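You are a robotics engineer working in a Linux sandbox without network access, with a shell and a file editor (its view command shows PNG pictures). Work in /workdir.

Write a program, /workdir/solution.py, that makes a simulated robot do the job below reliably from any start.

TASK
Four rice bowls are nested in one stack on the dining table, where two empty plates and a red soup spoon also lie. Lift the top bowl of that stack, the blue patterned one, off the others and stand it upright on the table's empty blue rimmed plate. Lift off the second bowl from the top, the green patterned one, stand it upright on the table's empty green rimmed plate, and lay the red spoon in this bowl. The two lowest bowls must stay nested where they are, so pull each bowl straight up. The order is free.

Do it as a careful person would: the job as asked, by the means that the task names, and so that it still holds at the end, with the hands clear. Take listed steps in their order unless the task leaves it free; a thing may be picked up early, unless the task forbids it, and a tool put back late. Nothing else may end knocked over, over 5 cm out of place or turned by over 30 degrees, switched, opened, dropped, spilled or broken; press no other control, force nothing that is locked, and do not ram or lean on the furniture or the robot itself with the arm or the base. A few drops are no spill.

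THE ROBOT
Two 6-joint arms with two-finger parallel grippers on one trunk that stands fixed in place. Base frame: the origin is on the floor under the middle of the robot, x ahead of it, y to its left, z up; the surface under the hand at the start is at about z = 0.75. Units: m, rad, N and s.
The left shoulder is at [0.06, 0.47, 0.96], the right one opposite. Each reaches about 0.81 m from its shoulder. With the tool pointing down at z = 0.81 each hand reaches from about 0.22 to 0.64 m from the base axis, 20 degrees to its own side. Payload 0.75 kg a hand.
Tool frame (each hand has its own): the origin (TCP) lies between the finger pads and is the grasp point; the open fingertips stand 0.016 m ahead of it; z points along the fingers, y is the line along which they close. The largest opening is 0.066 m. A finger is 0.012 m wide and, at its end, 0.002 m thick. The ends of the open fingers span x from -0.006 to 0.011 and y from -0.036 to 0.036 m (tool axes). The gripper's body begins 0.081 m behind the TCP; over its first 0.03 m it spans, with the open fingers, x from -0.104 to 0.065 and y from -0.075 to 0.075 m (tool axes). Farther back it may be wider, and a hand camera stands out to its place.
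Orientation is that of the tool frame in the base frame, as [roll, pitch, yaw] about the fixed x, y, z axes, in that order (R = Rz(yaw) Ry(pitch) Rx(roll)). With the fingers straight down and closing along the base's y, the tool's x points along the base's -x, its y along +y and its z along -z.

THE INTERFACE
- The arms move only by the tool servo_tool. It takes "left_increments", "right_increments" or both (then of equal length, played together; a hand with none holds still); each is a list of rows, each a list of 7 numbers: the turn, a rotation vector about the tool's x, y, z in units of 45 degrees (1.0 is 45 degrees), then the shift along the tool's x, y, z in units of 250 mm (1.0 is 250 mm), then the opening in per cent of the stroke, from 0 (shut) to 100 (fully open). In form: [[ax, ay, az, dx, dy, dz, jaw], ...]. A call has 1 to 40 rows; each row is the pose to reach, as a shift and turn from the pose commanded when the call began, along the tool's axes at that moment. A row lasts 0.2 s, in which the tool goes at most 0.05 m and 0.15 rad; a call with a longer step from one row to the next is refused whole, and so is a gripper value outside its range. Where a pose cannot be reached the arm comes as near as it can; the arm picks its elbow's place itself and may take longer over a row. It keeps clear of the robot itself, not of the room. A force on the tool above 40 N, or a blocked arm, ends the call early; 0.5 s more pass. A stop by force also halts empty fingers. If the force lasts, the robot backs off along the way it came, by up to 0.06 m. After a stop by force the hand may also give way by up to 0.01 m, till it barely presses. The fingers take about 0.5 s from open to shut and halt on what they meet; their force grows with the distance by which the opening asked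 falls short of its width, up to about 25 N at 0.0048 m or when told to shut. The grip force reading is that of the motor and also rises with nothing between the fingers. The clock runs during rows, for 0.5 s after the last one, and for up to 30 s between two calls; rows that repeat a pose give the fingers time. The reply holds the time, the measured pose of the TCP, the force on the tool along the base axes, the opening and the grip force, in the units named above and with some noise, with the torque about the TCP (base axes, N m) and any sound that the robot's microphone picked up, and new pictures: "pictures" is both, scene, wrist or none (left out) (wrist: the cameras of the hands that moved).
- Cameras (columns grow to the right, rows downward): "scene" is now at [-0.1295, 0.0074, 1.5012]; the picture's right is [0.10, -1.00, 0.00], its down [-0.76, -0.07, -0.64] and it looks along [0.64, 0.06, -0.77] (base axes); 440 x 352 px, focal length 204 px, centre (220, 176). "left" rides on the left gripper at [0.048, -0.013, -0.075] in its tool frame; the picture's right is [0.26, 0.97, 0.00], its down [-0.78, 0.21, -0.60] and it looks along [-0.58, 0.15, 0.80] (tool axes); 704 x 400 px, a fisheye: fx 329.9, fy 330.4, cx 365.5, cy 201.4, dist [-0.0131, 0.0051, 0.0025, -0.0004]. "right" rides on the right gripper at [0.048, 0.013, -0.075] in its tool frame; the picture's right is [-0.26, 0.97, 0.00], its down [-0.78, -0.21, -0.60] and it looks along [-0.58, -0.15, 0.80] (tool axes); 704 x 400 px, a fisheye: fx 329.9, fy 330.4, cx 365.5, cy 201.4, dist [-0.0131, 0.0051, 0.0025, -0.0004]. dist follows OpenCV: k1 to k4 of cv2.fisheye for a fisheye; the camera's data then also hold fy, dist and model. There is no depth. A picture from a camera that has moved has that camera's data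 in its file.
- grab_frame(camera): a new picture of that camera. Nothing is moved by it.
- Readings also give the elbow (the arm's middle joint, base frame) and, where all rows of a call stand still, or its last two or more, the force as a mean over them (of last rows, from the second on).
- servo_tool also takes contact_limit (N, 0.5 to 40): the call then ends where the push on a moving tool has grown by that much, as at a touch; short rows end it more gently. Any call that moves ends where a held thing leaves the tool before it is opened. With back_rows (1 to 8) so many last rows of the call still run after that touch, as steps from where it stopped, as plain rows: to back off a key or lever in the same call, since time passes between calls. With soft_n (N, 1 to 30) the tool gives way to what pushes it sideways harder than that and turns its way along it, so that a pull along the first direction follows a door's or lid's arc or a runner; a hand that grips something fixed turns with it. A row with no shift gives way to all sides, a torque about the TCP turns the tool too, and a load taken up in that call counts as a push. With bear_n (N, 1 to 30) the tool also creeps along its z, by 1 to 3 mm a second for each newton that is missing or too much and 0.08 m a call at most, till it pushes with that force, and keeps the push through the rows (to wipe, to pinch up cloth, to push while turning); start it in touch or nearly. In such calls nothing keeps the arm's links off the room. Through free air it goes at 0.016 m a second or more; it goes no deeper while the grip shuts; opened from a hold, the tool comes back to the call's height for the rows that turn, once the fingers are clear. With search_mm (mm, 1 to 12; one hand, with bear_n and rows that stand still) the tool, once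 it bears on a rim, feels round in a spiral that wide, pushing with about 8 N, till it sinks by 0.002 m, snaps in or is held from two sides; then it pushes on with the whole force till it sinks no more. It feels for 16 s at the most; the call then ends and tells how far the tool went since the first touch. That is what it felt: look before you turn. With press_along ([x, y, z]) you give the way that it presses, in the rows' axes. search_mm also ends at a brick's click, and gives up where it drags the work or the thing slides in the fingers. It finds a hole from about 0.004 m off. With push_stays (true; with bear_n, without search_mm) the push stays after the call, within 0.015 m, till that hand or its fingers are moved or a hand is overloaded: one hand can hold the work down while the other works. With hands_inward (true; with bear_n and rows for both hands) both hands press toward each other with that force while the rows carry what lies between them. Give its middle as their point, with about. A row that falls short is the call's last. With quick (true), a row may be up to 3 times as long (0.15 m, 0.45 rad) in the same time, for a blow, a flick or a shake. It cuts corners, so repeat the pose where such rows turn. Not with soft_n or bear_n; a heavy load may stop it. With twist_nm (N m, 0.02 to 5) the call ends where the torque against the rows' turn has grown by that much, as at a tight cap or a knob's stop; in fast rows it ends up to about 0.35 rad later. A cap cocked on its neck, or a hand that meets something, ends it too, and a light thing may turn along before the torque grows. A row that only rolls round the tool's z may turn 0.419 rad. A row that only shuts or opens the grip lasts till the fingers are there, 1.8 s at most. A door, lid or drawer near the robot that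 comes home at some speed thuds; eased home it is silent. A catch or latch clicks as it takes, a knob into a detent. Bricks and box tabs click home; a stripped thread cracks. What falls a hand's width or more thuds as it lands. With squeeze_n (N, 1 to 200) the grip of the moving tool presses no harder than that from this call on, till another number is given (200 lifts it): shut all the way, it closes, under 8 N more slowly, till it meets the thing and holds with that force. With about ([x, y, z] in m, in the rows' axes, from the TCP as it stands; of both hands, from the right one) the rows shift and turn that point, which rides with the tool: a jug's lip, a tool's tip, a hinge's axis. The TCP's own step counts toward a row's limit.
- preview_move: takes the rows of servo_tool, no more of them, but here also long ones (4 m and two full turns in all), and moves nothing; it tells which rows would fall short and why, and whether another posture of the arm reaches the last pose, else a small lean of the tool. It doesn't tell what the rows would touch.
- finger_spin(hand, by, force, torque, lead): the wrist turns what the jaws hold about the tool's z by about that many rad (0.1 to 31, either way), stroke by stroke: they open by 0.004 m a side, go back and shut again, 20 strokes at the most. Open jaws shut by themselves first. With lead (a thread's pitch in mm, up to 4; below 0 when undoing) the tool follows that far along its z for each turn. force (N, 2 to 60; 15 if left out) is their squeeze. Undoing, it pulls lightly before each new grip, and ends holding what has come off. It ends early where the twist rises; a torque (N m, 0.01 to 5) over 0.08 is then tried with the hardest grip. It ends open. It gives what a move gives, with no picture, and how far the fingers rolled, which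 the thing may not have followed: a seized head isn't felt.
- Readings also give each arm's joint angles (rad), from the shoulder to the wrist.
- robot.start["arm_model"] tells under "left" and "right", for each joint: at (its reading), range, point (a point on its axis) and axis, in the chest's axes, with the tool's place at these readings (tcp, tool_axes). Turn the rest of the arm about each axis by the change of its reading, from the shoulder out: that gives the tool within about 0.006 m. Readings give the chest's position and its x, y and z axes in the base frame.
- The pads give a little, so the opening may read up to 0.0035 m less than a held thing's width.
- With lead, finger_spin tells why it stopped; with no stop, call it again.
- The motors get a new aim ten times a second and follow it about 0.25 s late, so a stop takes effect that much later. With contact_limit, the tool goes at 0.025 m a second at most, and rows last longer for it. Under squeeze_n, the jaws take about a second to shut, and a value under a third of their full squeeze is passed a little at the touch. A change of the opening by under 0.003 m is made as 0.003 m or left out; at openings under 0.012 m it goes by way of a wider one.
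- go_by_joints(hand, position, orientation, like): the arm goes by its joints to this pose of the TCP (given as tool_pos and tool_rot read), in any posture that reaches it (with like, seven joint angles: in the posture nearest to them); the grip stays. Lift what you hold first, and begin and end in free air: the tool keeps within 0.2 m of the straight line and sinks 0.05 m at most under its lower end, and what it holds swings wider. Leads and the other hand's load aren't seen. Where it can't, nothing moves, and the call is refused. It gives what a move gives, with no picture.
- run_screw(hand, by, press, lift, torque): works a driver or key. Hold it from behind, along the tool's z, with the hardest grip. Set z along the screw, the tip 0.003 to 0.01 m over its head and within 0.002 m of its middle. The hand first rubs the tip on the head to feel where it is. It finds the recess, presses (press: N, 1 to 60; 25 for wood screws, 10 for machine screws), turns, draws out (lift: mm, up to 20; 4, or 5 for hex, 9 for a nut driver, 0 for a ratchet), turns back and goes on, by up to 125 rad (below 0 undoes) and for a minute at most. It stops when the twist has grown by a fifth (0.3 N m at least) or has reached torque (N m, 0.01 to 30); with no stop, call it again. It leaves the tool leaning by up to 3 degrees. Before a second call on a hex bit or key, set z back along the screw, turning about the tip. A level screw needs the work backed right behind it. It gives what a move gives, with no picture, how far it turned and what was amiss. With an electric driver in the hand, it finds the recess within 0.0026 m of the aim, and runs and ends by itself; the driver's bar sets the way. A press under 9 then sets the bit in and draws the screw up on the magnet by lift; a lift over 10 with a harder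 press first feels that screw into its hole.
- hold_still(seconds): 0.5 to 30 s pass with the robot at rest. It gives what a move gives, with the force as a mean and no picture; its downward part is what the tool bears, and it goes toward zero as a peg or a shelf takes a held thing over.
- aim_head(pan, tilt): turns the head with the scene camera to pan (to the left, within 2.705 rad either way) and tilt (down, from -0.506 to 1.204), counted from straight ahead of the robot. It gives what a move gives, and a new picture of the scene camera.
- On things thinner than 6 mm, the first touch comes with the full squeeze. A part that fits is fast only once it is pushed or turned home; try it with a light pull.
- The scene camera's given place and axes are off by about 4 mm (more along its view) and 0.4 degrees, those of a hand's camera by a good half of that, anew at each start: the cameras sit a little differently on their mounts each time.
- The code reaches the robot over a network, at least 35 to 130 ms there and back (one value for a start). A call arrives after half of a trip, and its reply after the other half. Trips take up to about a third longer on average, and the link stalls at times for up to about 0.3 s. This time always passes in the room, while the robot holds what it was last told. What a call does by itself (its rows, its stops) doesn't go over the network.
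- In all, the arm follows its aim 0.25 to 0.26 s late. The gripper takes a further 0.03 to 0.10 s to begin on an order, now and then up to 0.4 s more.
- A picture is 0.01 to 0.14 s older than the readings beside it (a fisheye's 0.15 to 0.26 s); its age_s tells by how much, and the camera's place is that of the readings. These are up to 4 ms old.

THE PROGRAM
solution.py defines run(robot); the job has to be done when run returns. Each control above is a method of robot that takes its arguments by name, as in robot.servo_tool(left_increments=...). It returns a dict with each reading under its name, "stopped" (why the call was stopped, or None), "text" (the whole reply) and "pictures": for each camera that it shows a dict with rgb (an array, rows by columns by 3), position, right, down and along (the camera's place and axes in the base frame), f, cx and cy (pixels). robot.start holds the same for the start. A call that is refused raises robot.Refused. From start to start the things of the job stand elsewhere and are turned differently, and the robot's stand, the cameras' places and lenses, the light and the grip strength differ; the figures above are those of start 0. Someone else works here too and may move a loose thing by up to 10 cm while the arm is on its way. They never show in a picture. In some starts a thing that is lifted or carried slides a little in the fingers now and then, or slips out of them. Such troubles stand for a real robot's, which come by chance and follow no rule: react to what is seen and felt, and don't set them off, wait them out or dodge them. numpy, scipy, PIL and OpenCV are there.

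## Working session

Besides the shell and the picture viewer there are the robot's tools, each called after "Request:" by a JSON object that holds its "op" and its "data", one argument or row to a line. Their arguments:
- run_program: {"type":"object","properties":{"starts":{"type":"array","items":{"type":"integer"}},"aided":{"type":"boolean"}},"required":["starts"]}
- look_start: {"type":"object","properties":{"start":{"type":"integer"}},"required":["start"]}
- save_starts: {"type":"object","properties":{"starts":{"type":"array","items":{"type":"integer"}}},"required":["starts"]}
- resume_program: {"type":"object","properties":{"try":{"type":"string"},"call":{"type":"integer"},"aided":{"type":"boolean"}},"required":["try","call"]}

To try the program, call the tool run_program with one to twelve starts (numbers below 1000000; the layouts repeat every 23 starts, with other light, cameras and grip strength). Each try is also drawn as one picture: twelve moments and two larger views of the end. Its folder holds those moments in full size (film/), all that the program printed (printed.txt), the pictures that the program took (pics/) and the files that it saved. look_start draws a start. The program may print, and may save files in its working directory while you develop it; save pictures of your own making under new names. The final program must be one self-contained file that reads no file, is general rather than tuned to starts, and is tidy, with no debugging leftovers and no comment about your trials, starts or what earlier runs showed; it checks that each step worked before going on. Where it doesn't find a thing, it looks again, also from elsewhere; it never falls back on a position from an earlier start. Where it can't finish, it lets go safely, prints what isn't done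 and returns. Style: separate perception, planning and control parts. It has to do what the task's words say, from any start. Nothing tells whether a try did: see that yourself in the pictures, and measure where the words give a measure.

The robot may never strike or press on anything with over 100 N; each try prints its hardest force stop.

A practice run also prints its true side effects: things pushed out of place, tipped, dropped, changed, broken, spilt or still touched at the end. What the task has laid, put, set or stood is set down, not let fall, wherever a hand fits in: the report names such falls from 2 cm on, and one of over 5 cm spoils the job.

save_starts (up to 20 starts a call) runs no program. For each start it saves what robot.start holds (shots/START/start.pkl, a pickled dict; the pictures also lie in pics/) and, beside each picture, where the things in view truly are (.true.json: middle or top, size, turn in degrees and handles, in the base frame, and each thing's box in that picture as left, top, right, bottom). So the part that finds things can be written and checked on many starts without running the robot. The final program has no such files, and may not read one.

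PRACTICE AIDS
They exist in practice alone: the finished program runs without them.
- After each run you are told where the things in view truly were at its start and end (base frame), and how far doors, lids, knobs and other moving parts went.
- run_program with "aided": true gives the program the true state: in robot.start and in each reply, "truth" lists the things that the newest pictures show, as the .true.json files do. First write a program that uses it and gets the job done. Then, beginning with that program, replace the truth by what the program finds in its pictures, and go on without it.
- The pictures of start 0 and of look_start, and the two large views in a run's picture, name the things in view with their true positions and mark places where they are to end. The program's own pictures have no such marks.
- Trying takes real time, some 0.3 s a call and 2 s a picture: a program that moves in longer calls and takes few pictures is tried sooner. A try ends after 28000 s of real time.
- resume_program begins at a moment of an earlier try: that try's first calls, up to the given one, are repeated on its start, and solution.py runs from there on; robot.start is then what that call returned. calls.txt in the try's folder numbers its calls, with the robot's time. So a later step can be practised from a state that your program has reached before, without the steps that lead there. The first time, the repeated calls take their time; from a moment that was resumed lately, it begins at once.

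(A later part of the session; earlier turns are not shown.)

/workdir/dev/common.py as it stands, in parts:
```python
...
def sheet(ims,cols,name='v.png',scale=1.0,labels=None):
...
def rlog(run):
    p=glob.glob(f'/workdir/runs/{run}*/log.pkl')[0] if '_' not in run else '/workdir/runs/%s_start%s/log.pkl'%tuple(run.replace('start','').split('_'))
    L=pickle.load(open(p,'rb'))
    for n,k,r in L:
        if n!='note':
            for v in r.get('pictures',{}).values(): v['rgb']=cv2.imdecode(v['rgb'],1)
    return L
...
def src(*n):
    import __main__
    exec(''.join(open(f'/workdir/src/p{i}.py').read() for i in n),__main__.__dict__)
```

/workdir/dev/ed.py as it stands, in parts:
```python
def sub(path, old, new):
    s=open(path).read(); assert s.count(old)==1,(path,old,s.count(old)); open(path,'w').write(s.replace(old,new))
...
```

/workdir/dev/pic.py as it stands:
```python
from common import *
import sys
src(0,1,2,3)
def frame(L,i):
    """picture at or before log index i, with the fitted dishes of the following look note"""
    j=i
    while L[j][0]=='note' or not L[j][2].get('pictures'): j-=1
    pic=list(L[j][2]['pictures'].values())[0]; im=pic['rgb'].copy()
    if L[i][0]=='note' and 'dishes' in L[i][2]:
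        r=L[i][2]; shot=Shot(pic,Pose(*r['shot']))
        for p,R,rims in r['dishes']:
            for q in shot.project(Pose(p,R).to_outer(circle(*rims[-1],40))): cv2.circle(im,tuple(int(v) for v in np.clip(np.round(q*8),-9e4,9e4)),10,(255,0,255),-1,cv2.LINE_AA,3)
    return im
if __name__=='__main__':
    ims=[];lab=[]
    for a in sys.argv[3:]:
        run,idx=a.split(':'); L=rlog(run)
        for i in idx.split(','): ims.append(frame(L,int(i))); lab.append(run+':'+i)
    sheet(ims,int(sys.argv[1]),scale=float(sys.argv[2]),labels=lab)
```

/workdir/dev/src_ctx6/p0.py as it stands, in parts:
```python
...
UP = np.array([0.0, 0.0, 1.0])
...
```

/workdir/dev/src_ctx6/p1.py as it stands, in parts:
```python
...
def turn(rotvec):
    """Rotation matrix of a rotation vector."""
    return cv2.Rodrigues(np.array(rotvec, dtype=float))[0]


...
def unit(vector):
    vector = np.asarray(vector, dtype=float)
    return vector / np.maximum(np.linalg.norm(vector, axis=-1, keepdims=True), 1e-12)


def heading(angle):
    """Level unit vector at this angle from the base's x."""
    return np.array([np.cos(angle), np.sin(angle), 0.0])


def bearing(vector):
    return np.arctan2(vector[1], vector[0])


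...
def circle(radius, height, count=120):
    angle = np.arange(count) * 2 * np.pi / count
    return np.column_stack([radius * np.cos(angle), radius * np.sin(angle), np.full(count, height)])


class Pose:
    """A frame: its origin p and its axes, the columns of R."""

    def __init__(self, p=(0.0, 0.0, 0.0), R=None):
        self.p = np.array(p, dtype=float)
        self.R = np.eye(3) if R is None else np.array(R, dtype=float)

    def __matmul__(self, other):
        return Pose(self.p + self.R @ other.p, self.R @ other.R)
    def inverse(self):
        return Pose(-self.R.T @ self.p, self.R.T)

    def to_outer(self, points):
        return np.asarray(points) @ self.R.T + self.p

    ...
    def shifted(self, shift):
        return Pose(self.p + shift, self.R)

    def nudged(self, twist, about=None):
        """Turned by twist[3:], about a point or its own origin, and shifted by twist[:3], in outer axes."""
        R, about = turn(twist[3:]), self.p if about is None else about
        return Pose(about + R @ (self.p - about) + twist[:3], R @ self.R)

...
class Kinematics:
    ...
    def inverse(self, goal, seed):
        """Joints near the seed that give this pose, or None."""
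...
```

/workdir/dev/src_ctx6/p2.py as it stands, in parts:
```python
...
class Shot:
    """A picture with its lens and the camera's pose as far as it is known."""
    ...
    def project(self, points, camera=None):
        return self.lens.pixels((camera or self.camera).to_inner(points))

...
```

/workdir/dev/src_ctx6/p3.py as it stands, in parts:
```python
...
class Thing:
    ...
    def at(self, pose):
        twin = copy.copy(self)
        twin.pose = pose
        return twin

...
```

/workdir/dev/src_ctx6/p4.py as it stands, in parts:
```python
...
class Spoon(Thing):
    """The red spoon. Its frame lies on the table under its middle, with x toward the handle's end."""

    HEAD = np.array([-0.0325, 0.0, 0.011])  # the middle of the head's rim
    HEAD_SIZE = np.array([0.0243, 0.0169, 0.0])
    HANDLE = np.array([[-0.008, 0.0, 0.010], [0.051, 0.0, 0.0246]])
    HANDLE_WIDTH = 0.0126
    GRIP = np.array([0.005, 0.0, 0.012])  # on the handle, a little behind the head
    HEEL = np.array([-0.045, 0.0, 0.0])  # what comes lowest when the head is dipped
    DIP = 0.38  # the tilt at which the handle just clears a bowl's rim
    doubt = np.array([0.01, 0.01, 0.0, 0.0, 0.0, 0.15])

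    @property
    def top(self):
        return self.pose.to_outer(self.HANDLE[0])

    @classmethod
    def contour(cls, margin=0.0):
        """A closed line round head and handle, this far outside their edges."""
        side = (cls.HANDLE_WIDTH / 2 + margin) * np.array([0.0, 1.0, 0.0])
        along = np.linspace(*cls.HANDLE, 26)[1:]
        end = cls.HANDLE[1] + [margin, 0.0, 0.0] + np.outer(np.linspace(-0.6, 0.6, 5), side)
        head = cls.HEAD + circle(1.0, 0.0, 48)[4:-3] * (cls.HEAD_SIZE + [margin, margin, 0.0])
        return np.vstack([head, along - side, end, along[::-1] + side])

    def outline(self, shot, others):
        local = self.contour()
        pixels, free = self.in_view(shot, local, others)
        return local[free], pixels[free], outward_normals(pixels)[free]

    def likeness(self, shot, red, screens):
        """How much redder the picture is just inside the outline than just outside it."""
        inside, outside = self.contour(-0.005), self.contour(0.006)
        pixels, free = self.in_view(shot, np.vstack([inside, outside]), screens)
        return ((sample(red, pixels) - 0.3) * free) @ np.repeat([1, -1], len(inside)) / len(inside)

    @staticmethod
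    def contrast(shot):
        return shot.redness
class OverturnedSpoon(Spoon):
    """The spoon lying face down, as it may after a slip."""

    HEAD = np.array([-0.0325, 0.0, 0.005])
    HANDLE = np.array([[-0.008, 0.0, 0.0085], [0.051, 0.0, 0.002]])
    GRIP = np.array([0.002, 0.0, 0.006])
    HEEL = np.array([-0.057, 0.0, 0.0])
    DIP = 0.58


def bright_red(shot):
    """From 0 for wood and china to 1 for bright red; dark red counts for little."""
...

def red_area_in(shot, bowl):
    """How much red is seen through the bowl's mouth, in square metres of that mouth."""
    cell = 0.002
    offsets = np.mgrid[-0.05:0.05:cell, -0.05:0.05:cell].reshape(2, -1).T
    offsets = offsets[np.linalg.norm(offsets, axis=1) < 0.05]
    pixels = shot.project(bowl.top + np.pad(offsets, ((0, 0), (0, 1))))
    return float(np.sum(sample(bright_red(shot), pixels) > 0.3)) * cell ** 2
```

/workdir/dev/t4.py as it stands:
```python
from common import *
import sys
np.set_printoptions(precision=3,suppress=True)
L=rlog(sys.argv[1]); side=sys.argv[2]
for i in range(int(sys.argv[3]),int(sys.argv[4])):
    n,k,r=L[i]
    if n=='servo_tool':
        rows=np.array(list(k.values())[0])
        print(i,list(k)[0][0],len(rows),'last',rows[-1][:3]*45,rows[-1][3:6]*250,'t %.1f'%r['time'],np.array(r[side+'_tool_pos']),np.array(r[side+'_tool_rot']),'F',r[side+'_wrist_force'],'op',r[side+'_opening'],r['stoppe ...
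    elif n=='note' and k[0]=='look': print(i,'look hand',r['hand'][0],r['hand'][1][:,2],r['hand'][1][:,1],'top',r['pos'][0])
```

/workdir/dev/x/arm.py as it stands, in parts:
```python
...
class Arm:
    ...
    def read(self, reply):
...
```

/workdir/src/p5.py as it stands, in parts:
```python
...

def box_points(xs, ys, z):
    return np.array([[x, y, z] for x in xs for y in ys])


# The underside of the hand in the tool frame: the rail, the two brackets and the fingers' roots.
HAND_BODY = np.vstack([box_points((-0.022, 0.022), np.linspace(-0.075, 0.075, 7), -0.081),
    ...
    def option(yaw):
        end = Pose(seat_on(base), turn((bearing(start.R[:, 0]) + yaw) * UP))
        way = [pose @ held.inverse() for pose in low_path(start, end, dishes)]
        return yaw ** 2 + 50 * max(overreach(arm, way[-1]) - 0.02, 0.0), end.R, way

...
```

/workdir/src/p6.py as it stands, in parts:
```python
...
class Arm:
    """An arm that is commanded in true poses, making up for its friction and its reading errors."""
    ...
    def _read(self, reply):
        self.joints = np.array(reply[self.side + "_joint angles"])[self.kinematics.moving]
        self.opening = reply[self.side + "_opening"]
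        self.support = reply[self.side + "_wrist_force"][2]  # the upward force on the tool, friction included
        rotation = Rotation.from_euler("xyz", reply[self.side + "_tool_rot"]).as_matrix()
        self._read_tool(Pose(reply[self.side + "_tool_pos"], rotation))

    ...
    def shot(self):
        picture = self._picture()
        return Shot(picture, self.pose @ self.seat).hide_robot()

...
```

```bash
cd /workdir/dev && OMP_NUM_THREADS=1 python3 t4.py 036_41 right 100 137; cat s1.py; OMP_NUM_THREADS=1 python3 pic.py 2 0.9 036_41:102,117,120,134
```

```text
100 r 6 last [-0.113 -0.411 -0.532] [-0.687  1.817 40.596] t 96.5 [ 0.486 -0.071  0.799] [-3.062  0.162 -1.609] F [-16.4, -16.6, 4.1] op 0.0317 None []
102 look hand [ 0.478 -0.052  0.801] [ 0.104  0.176 -0.979] [-0.994  0.056 -0.096] top [0.362 0.017 0.817]
104 r 6 last [-0.344  0.607  0.409] [-4.15  -1.491 24.25 ] t 98.6 [ 0.491 -0.062  0.775] [-3.063  0.155 -1.611] F [-20.2, -19.4, 3.5] op 0.0317 None []
105 r 4 last [-0.198  0.065  0.383] [ 1.949  0.947 10.599] t 100.0 [ 0.491 -0.062  0.768] [-3.065  0.154 -1.618] F [-7.2, -7.4, 8.6] op 0.032 None []
106 r 2 last [-0.144 -0.022 -0.004] [0.833 0.057 3.541] t 101.0 [ 0.491 -0.061  0.768] [-3.067  0.155 -1.616] F [-12.9, -13.5, 10.9] op 0.032 None []
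107 r 2 last [-0.012  0.043  0.102] [0.957 0.258 3.499] t 102.0 [ 0.491 -0.061  0.768] [-3.065  0.157 -1.616] F [-16.4, -15.3, 14.6] op 0.0322 None []
109 r 3 last [0. 0. 0.] [0. 0. 0.] t 103.4 [ 0.49  -0.06   0.767] [-3.068  0.157 -1.621] F [-23.0, -20.8, 13.3] op 0.0211 None []
110 r 3 last [0. 0. 0.] [0. 0. 0.] t 104.8 [ 0.49  -0.059  0.767] [-3.07   0.159 -1.621] F [-18.3, -16.5, 11.7] op 0.0107 None []
112 r 5 last [ 0.492 -0.156 -0.166] [  0.284  -1.116 -45.059] t 106.4 [ 0.484 -0.069  0.781] [-3.084  0.14  -1.621] F [20.0, 19.2, -7.0] op 0.0109 None []
113 r 5 last [ 1.056 -0.698 -0.23 ] [ -0.704  -1.936 -81.603] t 108.0 [ 0.48  -0.081  0.863] [-3.063  0.154 -1.618] F [19.5, 18.8, -2.3] op 0.0109 None []
114 r 2 last [0.    0.    0.338] [ -2.733  -1.548 -17.398] t 109.0 [ 0.477 -0.083  0.875] [-3.076  0.141 -1.617] F [-3.1, -1.3, -8.9] op 0.0109 None []
115 r 10 last [ -1.416  18.634 -35.926] [-50.831 104.465   7.821] t 111.6 [ 0.384 -0.025  0.89 ] [-3.079 -0.221 -1.032] F [-12.0, -22.5, -3.7] op 0.0109 None []
117 look hand [ 0.375 -0.01   0.891] [ 0.189 -0.126 -0.974] [-0.842 -0.532 -0.094] top [0.352 0.018 0.817]
118 r 5 last [-0.954 -0.232  0.411] [-22.905  12.057  40.721] t 113.4 [ 0.371 -0.017  0.85 ] [-3.087 -0.213 -1.035] F [-1.8, -7.7, 3.6] op 0.0109 None []
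120 look hand [ 0.362 -0.003  0.856] [ 0.178 -0.114 -0.977] [-0.848 -0.522 -0.093] top [0.352 0.018 0.817]
122 r 8 last [ 2.255 -1.024  0.228] [  40.561   12.653 -144.248] t 115.8 [ 0.355 -0.033  0.973] [-3.089 -0.211 -1.03 ] F [-1.8, -2.5, -9.0] op 0.0109 None []
124 look hand [ 0.348 -0.023  0.978] [ 0.176 -0.12  -0.977] [-0.847 -0.525 -0.088] top [0.347 0.027 0.817]
125 r 6 last [-1.115  1.39  -0.288] [-37.246 -11.387 101.388] t 117.7 [ 0.363 -0.012  0.889] [-3.082 -0.222 -1.031] F [-10.5, -19.9, -0.5] op 0.0109 None []
127 look hand [ 0.355 -0.     0.89 ] [ 0.184 -0.128 -0.975] [-0.844 -0.528 -0.09 ] top [0.347 0.028 0.817]
128 r 5 last [-0.212 -0.412  0.034] [-15.376  -3.201  36.759] t 119.5 [ 0.367 -0.005  0.851] [-3.079 -0.221 -1.037] F [-12.3, -26.4, 1.6] op 0.0109 None []
130 look hand [0.361 0.006 0.855] [ 0.19  -0.121 -0.974] [-0.847 -0.521 -0.101] top [0.346 0.032 0.817]
131 r 7 last [-0.619  0.072 -0.536] [-12.334   1.87   23.489] t 121.6 [0.366 0.002 0.833] [-3.081 -0.222 -1.032] F [-12.0, -26.6, 8.8] op 0.0109 None []
132 r 5 last [-0.518 -0.079 -0.218] [-3.902  4.904 16.641] t 123.2 [0.368 0.005 0.823] [-3.065 -0.217 -1.028] F [7.8, 8.6, 13.6] op 0.0109 None []
135 r 3 last [0. 0. 0.] [0. 0. 0.] t 124.7 [0.361 0.005 0.812] [-3.087 -0.213 -1.023] F [3.9, 6.8, 5.5] op 0.0239 None []
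136 r 5 last [ 2.113 -1.264  0.211] [  2.258  -5.433 -55.349] t 126.3 [0.354 0.008 0.836] [-3.103 -0.216 -1.016] F [-2.5, -4.9, -7.7] op 0.0239 None []
from common import *
import sys,os
from scipy.spatial.transform import Rotation as Ro
np.set_printoptions(precision=3)
for d in sorted(glob.glob('/workdir/runs/0*/log.pkl')):
    run=d.split('/')[-2].replace('start','')
    if run<sys.argv[1]: continue
    L=pickle.load(open(d,'rb')); side=None
    for i,(n,k,r) in enumerate(L):
        if n=='note' and k[0]=='plan': side=k[1]
        if n=='note' and k[0]=='spoon' and r.get('q'): sp=(r['p'],r['yaw'])
        if n=='note' and k[0]=='spoon shut' and side:
            rep=L[i-1][2]; R=Ro.from_euler('xyz',rep[side+'_tool_rot']).as_matrix()
            t=[(x['tilt']) for x in rep.get('truth',[]) if x['name'].startswith('melamine')]
            print(run,i,side[0],'ytilt %.0f lean %.0f'%(np.degrees(np.arcsin(abs(R[2,1]))),np.degrees(np.arccos(-R[2,2]))),'open %.1f'%(r['opening']*1e3),'err',np.round(r['err']*1e3,1),'at',sp[0][:2],sp[1],t)
```

View /workdir/dev/v.png

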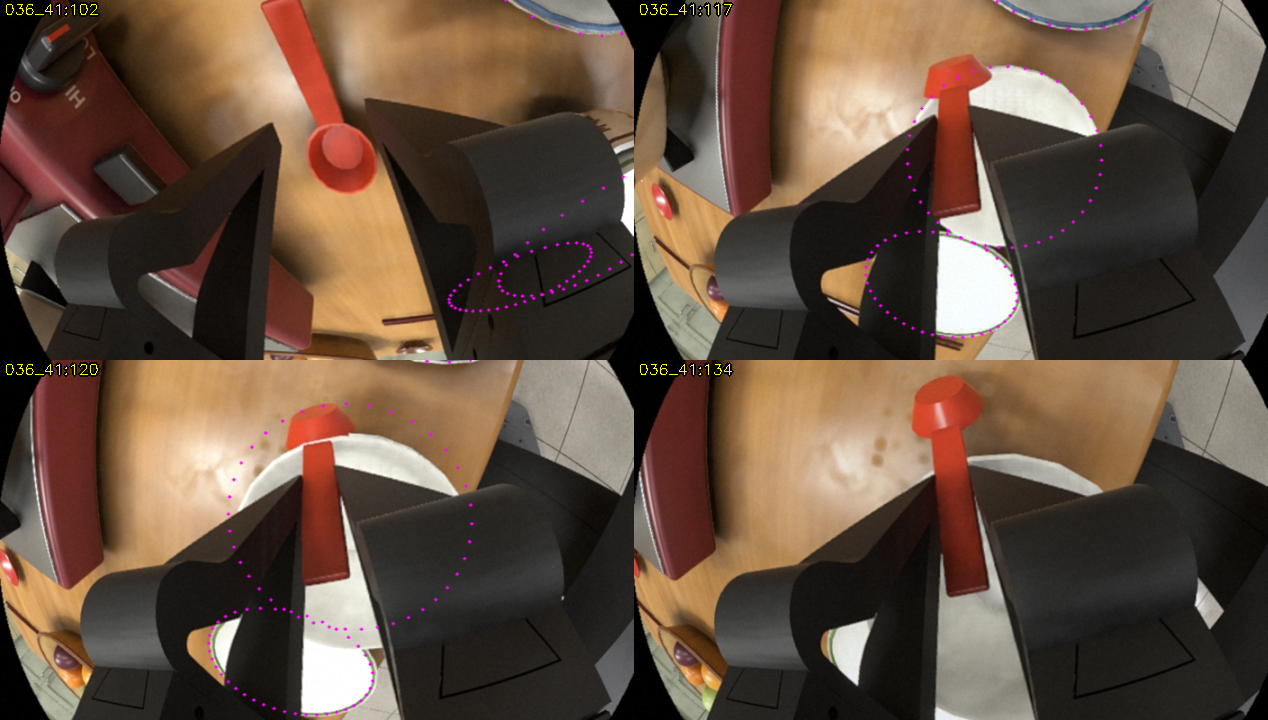

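```bash
cd /workdir && python3 - <<'EOF'
exec(open('dev/ed.py').read())
# geometry helper moves up
sub('src/p5.py','''def box_points(xs, ys, z):
    return np.array([[x, y, z] for x in xs for y in ys])


''','')
sub('src/p1.py','''class Pose:''','''def box_points(xs, ys, z):
    return np.array([[x, y, z] for x in xs for y in ys])


class Pose:''')
sub('src/p4.py','''    HEEL = np.array([-0.045, 0.0, 0.0])  # what comes lowest when the head is dipped
''','''    HOLLOW = -0.011  # from the head's rim to its bottom
''')
sub('src/p4.py','''    doubt = np.array([0.01, 0.01, 0.0, 0.0, 0.0, 0.15])

    @property
    def top(self):
        return self.pose.to_outer(self.HANDLE[0])
''','''    doubt = np.array([0.01, 0.01, 0.0, 0.0, 0.0, 0.15])

    def __init__(self, pose, roll=0.0):
        super().__init__(pose)
        self.roll = roll  # about the handle, where it has tipped over between the fingers

    @property
    def top(self):
        return self.pose.to_outer(self.HANDLE[0])

    def parts(self):
        """Corners of the head and of each third of the handle, all of them convex."""
        rim = circle(1.0, 0.0, 12) * self.HEAD_SIZE
        head = self.HEAD + np.vstack([rim, 0.52 * rim + self.HOLLOW * UP])
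        section = np.vstack([box_points([0.0], [-self.HANDLE_WIDTH / 2, self.HANDLE_WIDTH / 2], z)
                             for z in (-0.002, 0.001)])
        cuts = np.linspace(*self.HANDLE, 4)
        rolled = Pose().nudged(np.pad(self.roll * unit(cuts[1] - cuts[0]), (3, 0)), about=cuts[0])
        thirds = [np.vstack([start + section, end + section]) for start, end in zip(cuts, cuts[1:])]
        return [rolled.to_outer(part) for part in [head] + thirds]
''')
sub('src/p4.py','''    HEEL = np.array([-0.057, 0.0, 0.0])
''','''    HOLLOW = 0.011
''')
sub('src/p4.py','''def red_area_in(shot, bowl):''','''def spoon_in_hand(shot, hand, held, opening):
    """The held spoon anew if the picture shows that it has swung, slid or rolled in the fingers, else None."""
    weight = np.where(shot.redness > 20, bright_red(shot), -1.0) * (shot.rgb.max(axis=2) > 75)
    weight = cv2.resize(weight, None, fx=0.5, fy=0.5, interpolation=cv2.INTER_AREA)

    def score(spoon):
        covered = np.zeros(weight.shape, np.uint8)
        for part in spoon.parts():
            pixels = shot.project((hand @ spoon.pose).to_outer(part))
            cv2.fillConvexPoly(covered, cv2.convexHull(np.round(pixels / 2).astype(np.int32)), 1)
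        return weight[covered > 0].sum()

    def moved(swing, slide, roll):
        along = held.pose.R @ unit(held.HANDLE[1] - held.HANDLE[0])
        pose = held.pose.shifted(slide * along).nudged([0, 0, 0, 0, swing, 0], about=[0.004, 0.0, 0.009])
        return type(held)(pose, roll)

    rolls = (0.0,) if opening > held.HANDLE_WIDTH / 2 else (-np.pi / 2, np.pi / 2)
    options = list(itertools.product(np.arange(-15, 16) * 0.14, np.arange(-6, 7) * 0.005, rolls))
    scores = {option: score(moved(*option)) for option in options}
    slight = [option for option in options if abs(option[0]) < 0.15 and abs(option[1]) < 0.006]
    best, usual = max(options, key=scores.get), max(slight, key=scores.get)
    spoon_in_hand.q = (np.round(best, 3), round(scores[best]), np.round(usual, 3), round(scores[usual]))  #D
    if scores[best] > max(1.3 * scores[usual], 0.0) + 100:
        return moved(*best)
    return None if held.roll in rolls else moved(*usual)


def red_area_in(shot, bowl):''')
EOF
cd dev; cat > s5.py <<'EOF'
from common import *
import sys,time
from scipy.spatial.transform import Rotation as Ro
def note(*a,**k): pass
src(0,1,2,3,4,5,6)
np.set_printoptions(precision=3,suppress=True)
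ims=[];lab=[]
for run in sys.argv[2:]:
    L=rlog(run)
    class R: start=L[0][2]
    for i,(n,k,r) in enumerate(L):
        if n=='note' and k[0]=='look': hand=Pose(*r['hand']); side=k[1]; cam=Pose(*r['shot']); off=r['offset']
        if n=='note' and k[0]=='spoon' and r['kind']: sp=r
        if n=='note' and k[0]=='spoon shut' and r['opening']>.001:
            arm=Arm(R,side); arm._read(L[i-1][2]); arm.offset=off; H=arm.pose
            seat=hand.inverse()@cam
            kind=Spoon if sp['kind']=='S' else OverturnedSpoon
            yaw=np.radians(sp['yaw']); a=np.cross(H.R[:,1],UP); a*=np.sign(a@heading(yaw))
            Rs=turn(bearing(a)*UP); grip=sp['p']+turn(yaw*UP)@kind.GRIP
            held=kind(H.inverse()@Pose(grip-Rs@kind.GRIP-sp['err']-H.R@r['err']*0,Rs))
            held=held.at(held.pose.shifted(r['err']))
            for j in range(i+1,len(L)):
                n2,k2,r2=L[j]
                if n2=='servo_tool' and r2[side+'_opening']>.02 or n2=='servo_tool' and r2[side+'_opening']<.001: break
                if n2=='servo_tool': op=r2[side+'_opening']
                if n2=='grab_frame':
                    pic=r2['pictures'][side]; shot=Shot(pic,seat); t=time.time()
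                    new=spoon_in_hand(shot,Pose(),held,op)
                    tt=[t_['tilt'] for t_ in r2.get('truth',[]) if t_['name'].startswith('melamine')]
                    print(run,j,side[0],'flip' if held.pose.R[0,0]<0 else '','NEW' if new else '',*spoon_in_hand.q,tt,'%.1fs'%(time.time()-t))
                    im=shot.rgb.copy()
                    for s,c in ((held,(0,255,0)),(new,(0,255,255))):
                        for part in s.parts() if s else []: cv2.polylines(im,[cv2.convexHull(np.round(shot.project(s.pose.to_outer(part))).astype(np.int32))],True,c,1)
                    ims.append(im[:,150:560]); lab.append(f'{run}:{j}')
                    if new: held=new
if int(sys.argv[1]): sheet(ims[:24],int(sys.argv[1]),scale=.6,labels=lab)
EOF
OMP_NUM_THREADS=1 python3 s5.py 6 035_41 036_41 036_22 036_49 036_56 036_59
```

```text
035_41 113 r  NEW [ 0.    -0.015  1.571] -13 [ 0.14  -0.005 -1.571] -331 [] 0.3s
035_41 116 r   [-0.28  -0.01   1.571] 22 [ 0.    -0.005 -1.571] -61 [] 0.2s
036_41 116 r  NEW [ 1.26 -0.02  0.  ] 1272 [ 0.14  -0.005  0.   ] -539 [96] 0.2s
036_41 119 r   [0.14 0.   0.  ] 1460 [0.14 0.   0.  ] 1460 [101] 0.2s
036_41 123 r   [0.14 0.   0.  ] 1509 [0.14 0.   0.  ] 1509 [101] 0.1s
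036_41 126 r   [0.14 0.   0.  ] 1517 [0.14 0.   0.  ] 1517 [102] 0.1s
036_41 129 r  NEW [ 0.28  -0.005  0.   ] 1569 [ 0.14  -0.005  0.   ] 1096 [113] 0.1s
036_41 134 r flip  [0.14  0.005 0.   ] 1751 [0.14  0.005 0.   ] 1751 [116] 0.1s
036_22 114 r   [-0.14   0.005  0.   ] 2681 [-0.14   0.005  0.   ] 2681 [21] 0.1s
036_22 117 r   [-0.14   0.005  0.   ] 2635 [-0.14   0.005  0.   ] 2635 [21] 0.1s
036_22 123 r   [-0.14   0.005  0.   ] 2443 [-0.14   0.005  0.   ] 2443 [21] 0.2s
036_49 134 l   [0. 0. 0.] 2478 [0. 0. 0.] 2478 [24] 0.1s
036_49 137 l   [0. 0. 0.] 2496 [0. 0. 0.] 2496 [23] 0.1s
036_49 143 l   [0. 0. 0.] 2565 [0. 0. 0.] 2565 [23] 0.1s
036_56 131 l   [-0.28  0.02  0.  ] 2968 [-0.14   0.005  0.   ] 2680 [22] 0.1s
036_56 134 l   [-0.28  0.02  0.  ] 2898 [-0.14   0.005  0.   ] 2616 [21] 0.1s
036_56 140 l   [-0.14   0.015  0.   ] 2634 [-0.14   0.005  0.   ] 2415 [22] 0.1s
036_59 208 l   [ 0.    -0.005  0.   ] 1548 [ 0.    -0.005  0.   ] 1548 [25] 0.1s
036_59 211 l   [ 0.    -0.005  0.   ] 1600 [ 0.    -0.005  0.   ] 1600 [25] 0.1s
036_59 217 l   [0. 0. 0.] 1802 [0. 0. 0.] 1802 [23] 0.1s
```

View /workdir/dev/v.png

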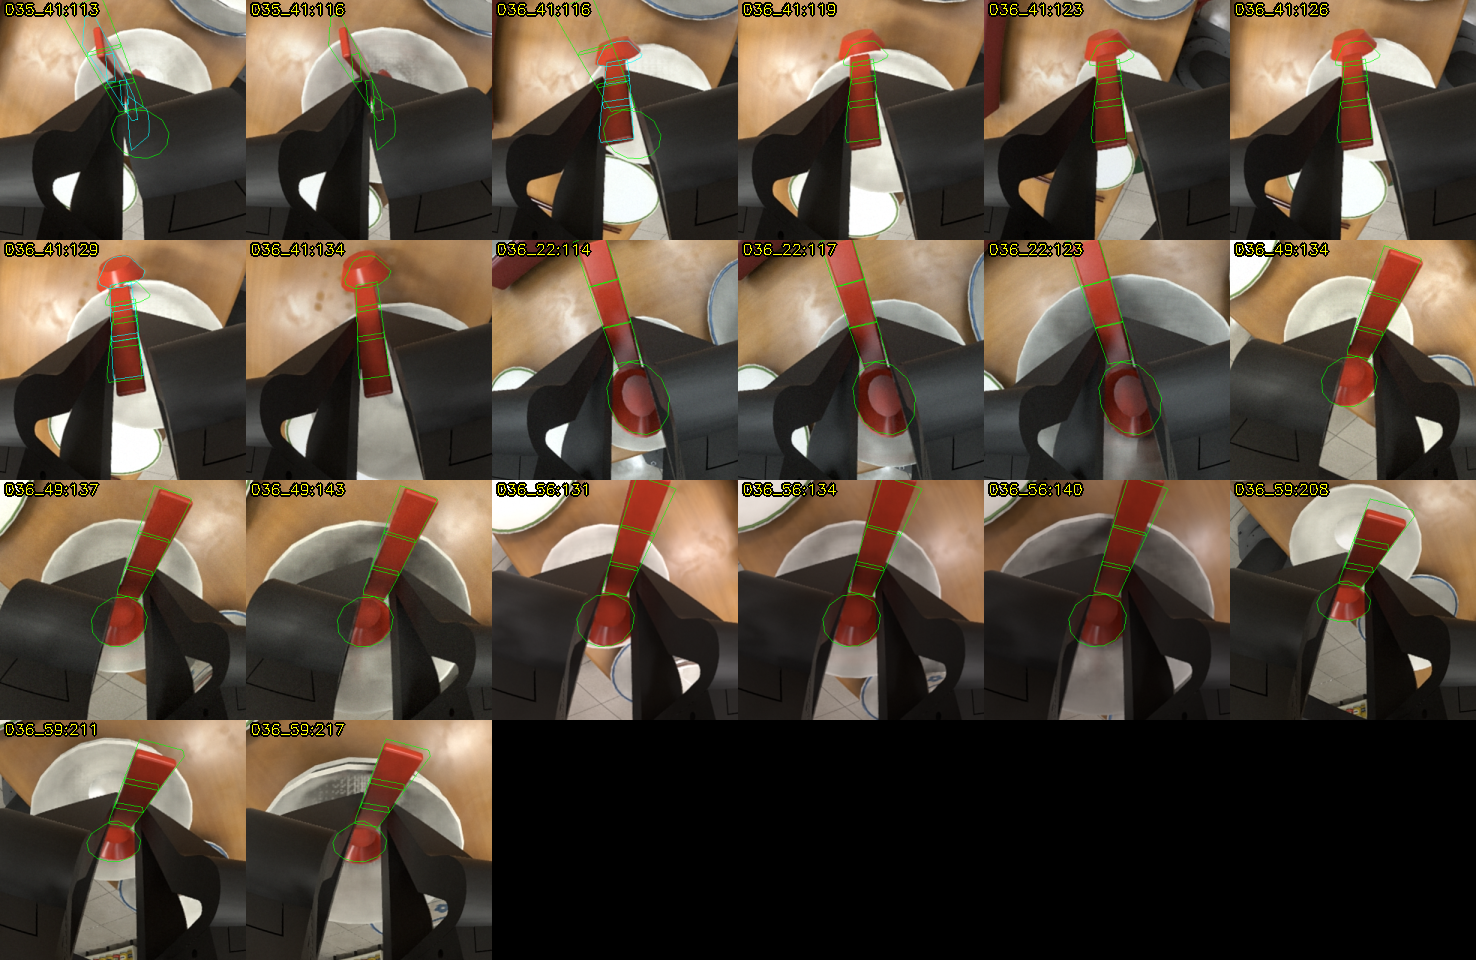

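```bash
cd /workdir/dev && cat > s6.py <<'EOF'
from common import *
def note(*a,**k): pass
src(0,1,2,3,4,5,6)
np.set_printoptions(precision=3,suppress=True)
L=rlog('035_41'); ims=[]
for j in (113,116):
    r=L[j+1][2]; seat=Pose(*r['hand']).inverse()@Pose(*r['shot']); shot=Shot(L[j][2]['pictures']['right'],seat)
    weight=np.where(shot.redness>20,bright_red(shot),-1.0)*(shot.rgb.max(axis=2)>75)
    def make(x,roll):
        swing,slide,side,yaw,z=x
        R=turn([0,0,yaw])@turn([0,swing,0])@np.diag([1,-1,-1.])
        return Spoon(Pose(np.array([.004,side,.009+z])-R@(Spoon.GRIP+slide*unit(Spoon.HANDLE[1]-Spoon.HANDLE[0])),R),roll)
    def score(s):
        c=np.zeros(weight.shape,np.uint8)
        for part in s.parts(): cv2.fillConvexPoly(c,cv2.convexHull(np.round(shot.project(s.pose.to_outer(part))).astype(np.int32)),1)
        return weight[c>0].sum()/4
    rng=np.random.default_rng(0); im=shot.rgb.copy()
    for roll,col in ((-1.57,(0,255,0)),(1.57,(0,255,255))):
        x=np.array([.4,0,0,0,0.]); b=-1e9
        for k in range(2500):
            y=x+rng.normal(size=5)*[.3,.008,.001,.03,.002]*rng.choice([1,.3,.1]); y[4]=np.clip(y[4],-.004,.005); s=score(make(y,roll))
            if s>b: b,x=s,y
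        print(j,roll,x,b); s=make(x,roll)
        if j==113 and roll<0 or j==116 and roll>0:
            for part in s.parts(): cv2.polylines(im,[cv2.convexHull(np.round(shot.project(s.pose.to_outer(part))).astype(np.int32))],True,col,1)
    ims.append(im[20:220,270:450])
sheet(ims,2,scale=3)
EOF
OMP_NUM_THREADS=1 python3 s6.py
```

```text
113 -1.57 [ 0.071  0.015 -0.001 -0.002 -0.002] 82.512344
113 1.57 [-0.383  0.016 -0.001 -0.045 -0.004] 99.59096
116 -1.57 [ 0.247  0.014 -0.    -0.036  0.002] 122.15413
116 1.57 [ 0.178  0.015  0.001 -0.088  0.003] 138.92102
```

View /workdir/dev/v.png

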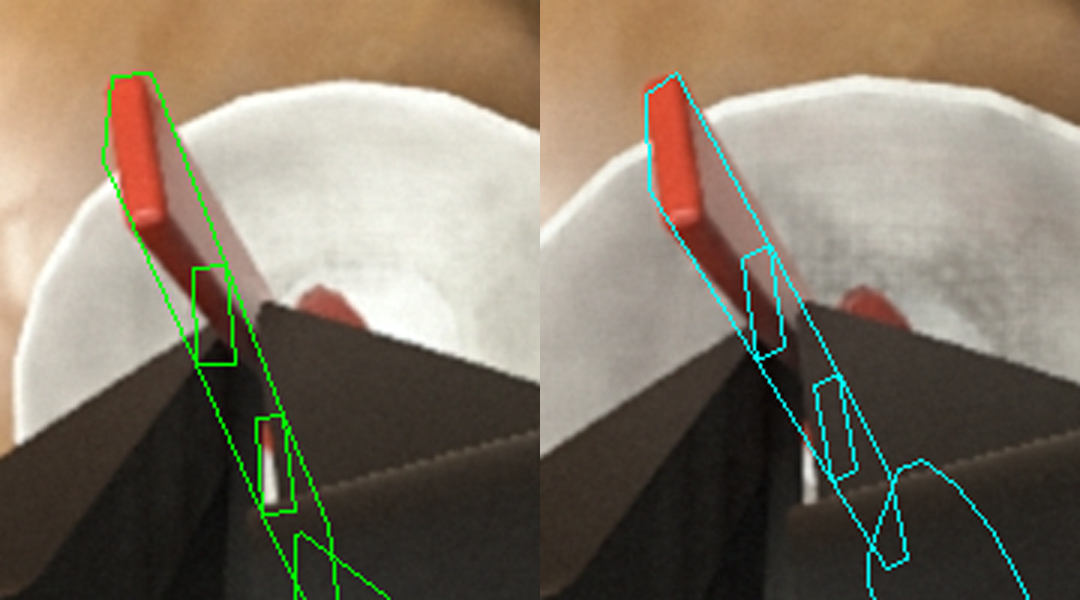

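```bash
cd /workdir; wc -l src/*.py; cat src/p0.py src/p1.py
```

```text
   29 src/p0.py
  155 src/p1.py
  128 src/p2.py
  375 src/p3.py
  210 src/p4.py
  268 src/p5.py
  212 src/p6.py
  378 src/p7.py
  145 src/p8.py
 1900 total
import copy
import itertools

import cv2
import numpy as np
from scipy.ndimage import gaussian_filter1d, map_coordinates, maximum_filter
from scipy.optimize import minimize
from scipy.spatial.transform import Rotation

# The task calls the green bowl the second from the top and wants the two lowest left nested. Where
# the green one is the third, both cannot hold. With True, the bowl over it is lifted aside and
# afterwards nested in the lowest one; with False, the job stops after the blue bowl.
MAY_LIFT_COVERING_BOWL = True

TABLE_Z = 0.75
WORK_AREA = ((0.24, 0.68), (-0.42, 0.42))
UP = np.array([0.0, 0.0, 1.0])

BOWL_COUNT = 4
BOWL_RADIUS = 0.0567
BOWL_HEIGHT = 0.0567
BOWL_PITCH = 0.0106
BOWL_BODY = ((0.054, 0.046), (0.0505, 0.034), (0.046, 0.022), (0.036, 0.013), (0.024, 0.0))
BAND_DEPTH = 0.005
PLATE_RADIUS = 0.0797
PLATE_HEIGHT = 0.0205
PLATE_FLOOR = 0.0055
FINGER_TIP = 0.016
MAX_OPENING = 0.066


# ======================================================================================
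# Geometry
# ======================================================================================

def turn(rotvec):
    """Rotation matrix of a rotation vector."""
    return cv2.Rodrigues(np.array(rotvec, dtype=float))[0]


def rotvec_of(matrix):
    return Rotation.from_matrix(matrix).as_rotvec()


def unit(vector):
    vector = np.asarray(vector, dtype=float)
    return vector / np.maximum(np.linalg.norm(vector, axis=-1, keepdims=True), 1e-12)


def heading(angle):
    """Level unit vector at this angle from the base's x."""
    return np.array([np.cos(angle), np.sin(angle), 0.0])


def bearing(vector):
    return np.arctan2(vector[1], vector[0])


def level_distance(a, b):
    return float(np.hypot(a[0] - b[0], a[1] - b[1]))


def nearest_rotation(matrix):
    u, _, v = np.linalg.svd(np.asarray(matrix, dtype=float))
    return u @ v


def circle(radius, height, count=120):
    angle = np.arange(count) * 2 * np.pi / count
    return np.column_stack([radius * np.cos(angle), radius * np.sin(angle), np.full(count, height)])


def box_points(xs, ys, z):
    return np.array([[x, y, z] for x in xs for y in ys])


class Pose:
    """A frame: its origin p and its axes, the columns of R."""

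    def __init__(self, p=(0.0, 0.0, 0.0), R=None):
        self.p = np.array(p, dtype=float)
        self.R = np.eye(3) if R is None else np.array(R, dtype=float)

    def __matmul__(self, other):
        return Pose(self.p + self.R @ other.p, self.R @ other.R)

    def inverse(self):
        return Pose(-self.R.T @ self.p, self.R.T)

    def to_outer(self, points):
        return np.asarray(points) @ self.R.T + self.p

    def to_inner(self, points):
        return (np.asarray(points) - self.p) @ self.R

    def shifted(self, shift):
        return Pose(self.p + shift, self.R)

    def nudged(self, twist, about=None):
        """Turned by twist[3:], about a point or its own origin, and shifted by twist[:3], in outer axes."""
        R, about = turn(twist[3:]), self.p if about is None else about
        return Pose(about + R @ (self.p - about) + twist[:3], R @ self.R)

    def twist_to(self, other):
        return np.concatenate([other.p - self.p, rotvec_of(other.R @ self.R.T)])


class Lens:
    """Pinhole or fisheye projection of one picture."""

    def __init__(self, picture):
        self.focal = np.array([picture["f"], picture.get("fy", picture["f"])])
        self.centre = np.array([picture["cx"], picture["cy"]], dtype=float)
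        self.dist = np.array(picture["dist"]) if picture.get("model") == "fisheye" else None
        if self.dist is None:
            self.centre -= 0.5

    def _stretch(self, angle):
        k, a2 = self.dist, angle * angle
        return 1 + a2 * (k[0] + a2 * (k[1] + a2 * (k[2] + a2 * k[3])))

    def pixels(self, points):
        if self.dist is None:
            return points[..., :2] / np.maximum(points[..., 2:], 1e-6) * self.focal + self.centre
        off_axis = np.hypot(points[..., 0], points[..., 1]) + 1e-12
        angle = np.minimum(np.arctan2(off_axis, points[..., 2]), 1.6)
        scale = angle * self._stretch(angle) / off_axis
        return points[..., :2] * scale[..., None] * self.focal + self.centre

    def rays(self, pixels):
        flat = (np.asarray(pixels, dtype=float) - self.centre) / self.focal
        if self.dist is None:
            return unit(np.concatenate([flat, np.ones_like(flat[..., :1])], axis=-1))
        stretched = np.linalg.norm(flat, axis=-1, keepdims=True) + 1e-12
        angle = stretched
        for _ in range(5):
            angle = stretched / self._stretch(angle)
        return np.concatenate([flat * np.sin(angle) / stretched, np.cos(angle)], axis=-1)


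class Kinematics:
    """One arm's chain of joints, as the robot describes it at the start."""

    def __init__(self, start, side):
        model = start["arm_model"][side]
        chest = Pose(start["chest position"], nearest_rotation(np.array(start["chest axes"]).T))
        self.moving = [i for i, axis in enumerate(model["axis"]) if np.any(axis)]
        self.home = np.array(model["at"])[self.moving]
        self.limits = np.array(model["range"])[self.moving]
        self.points = chest.to_outer(np.array(model["point"])[self.moving])
        self.axes = unit(np.array(model["axis"])[self.moving]) @ chest.R.T
        self.tool = chest @ Pose(model["tcp"], nearest_rotation(np.array(model["tool_axes"]).T))
        self.shoulder = self.points[1]
        self.wrist = self.tool.to_inner(self.points[4])  # in the tool frame

    def chain(self, joints):
        """The tool's pose, and a point on each joint's axis with that axis."""
        R, shift = np.eye(3), np.zeros(3)
        points, axes = np.empty((6, 3)), np.empty((6, 3))
        for i in range(6):
            points[i], axes[i] = R @ self.points[i] + shift, R @ self.axes[i]
            R = R @ turn(self.axes[i] * (joints[i] - self.home[i]))
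            shift = points[i] - R @ self.points[i]
        return Pose(shift, R) @ self.tool, points, axes

    def forward(self, joints):
        return self.chain(joints)[0]

    def jacobian(self, joints):
        tool, points, axes = self.chain(joints)
        return tool, np.vstack([np.cross(axes, tool.p - points).T, axes.T])

    def inverse(self, goal, seed):
        """Joints near the seed that give this pose, or None."""
        joints = np.array(seed, dtype=float)
        for _ in range(40):
            tool, J = self.jacobian(joints)
            error = tool.twist_to(goal)
            if np.abs(error).max() < 2e-5:
                return joints
            step = np.linalg.solve(J.T @ J + 1e-5 * np.eye(6), J.T @ error)
            joints = joints + step * min(1.0, 0.4 / np.abs(step).max())
            joints = np.clip(joints, self.limits[:, 0], self.limits[:, 1])
        return None
```

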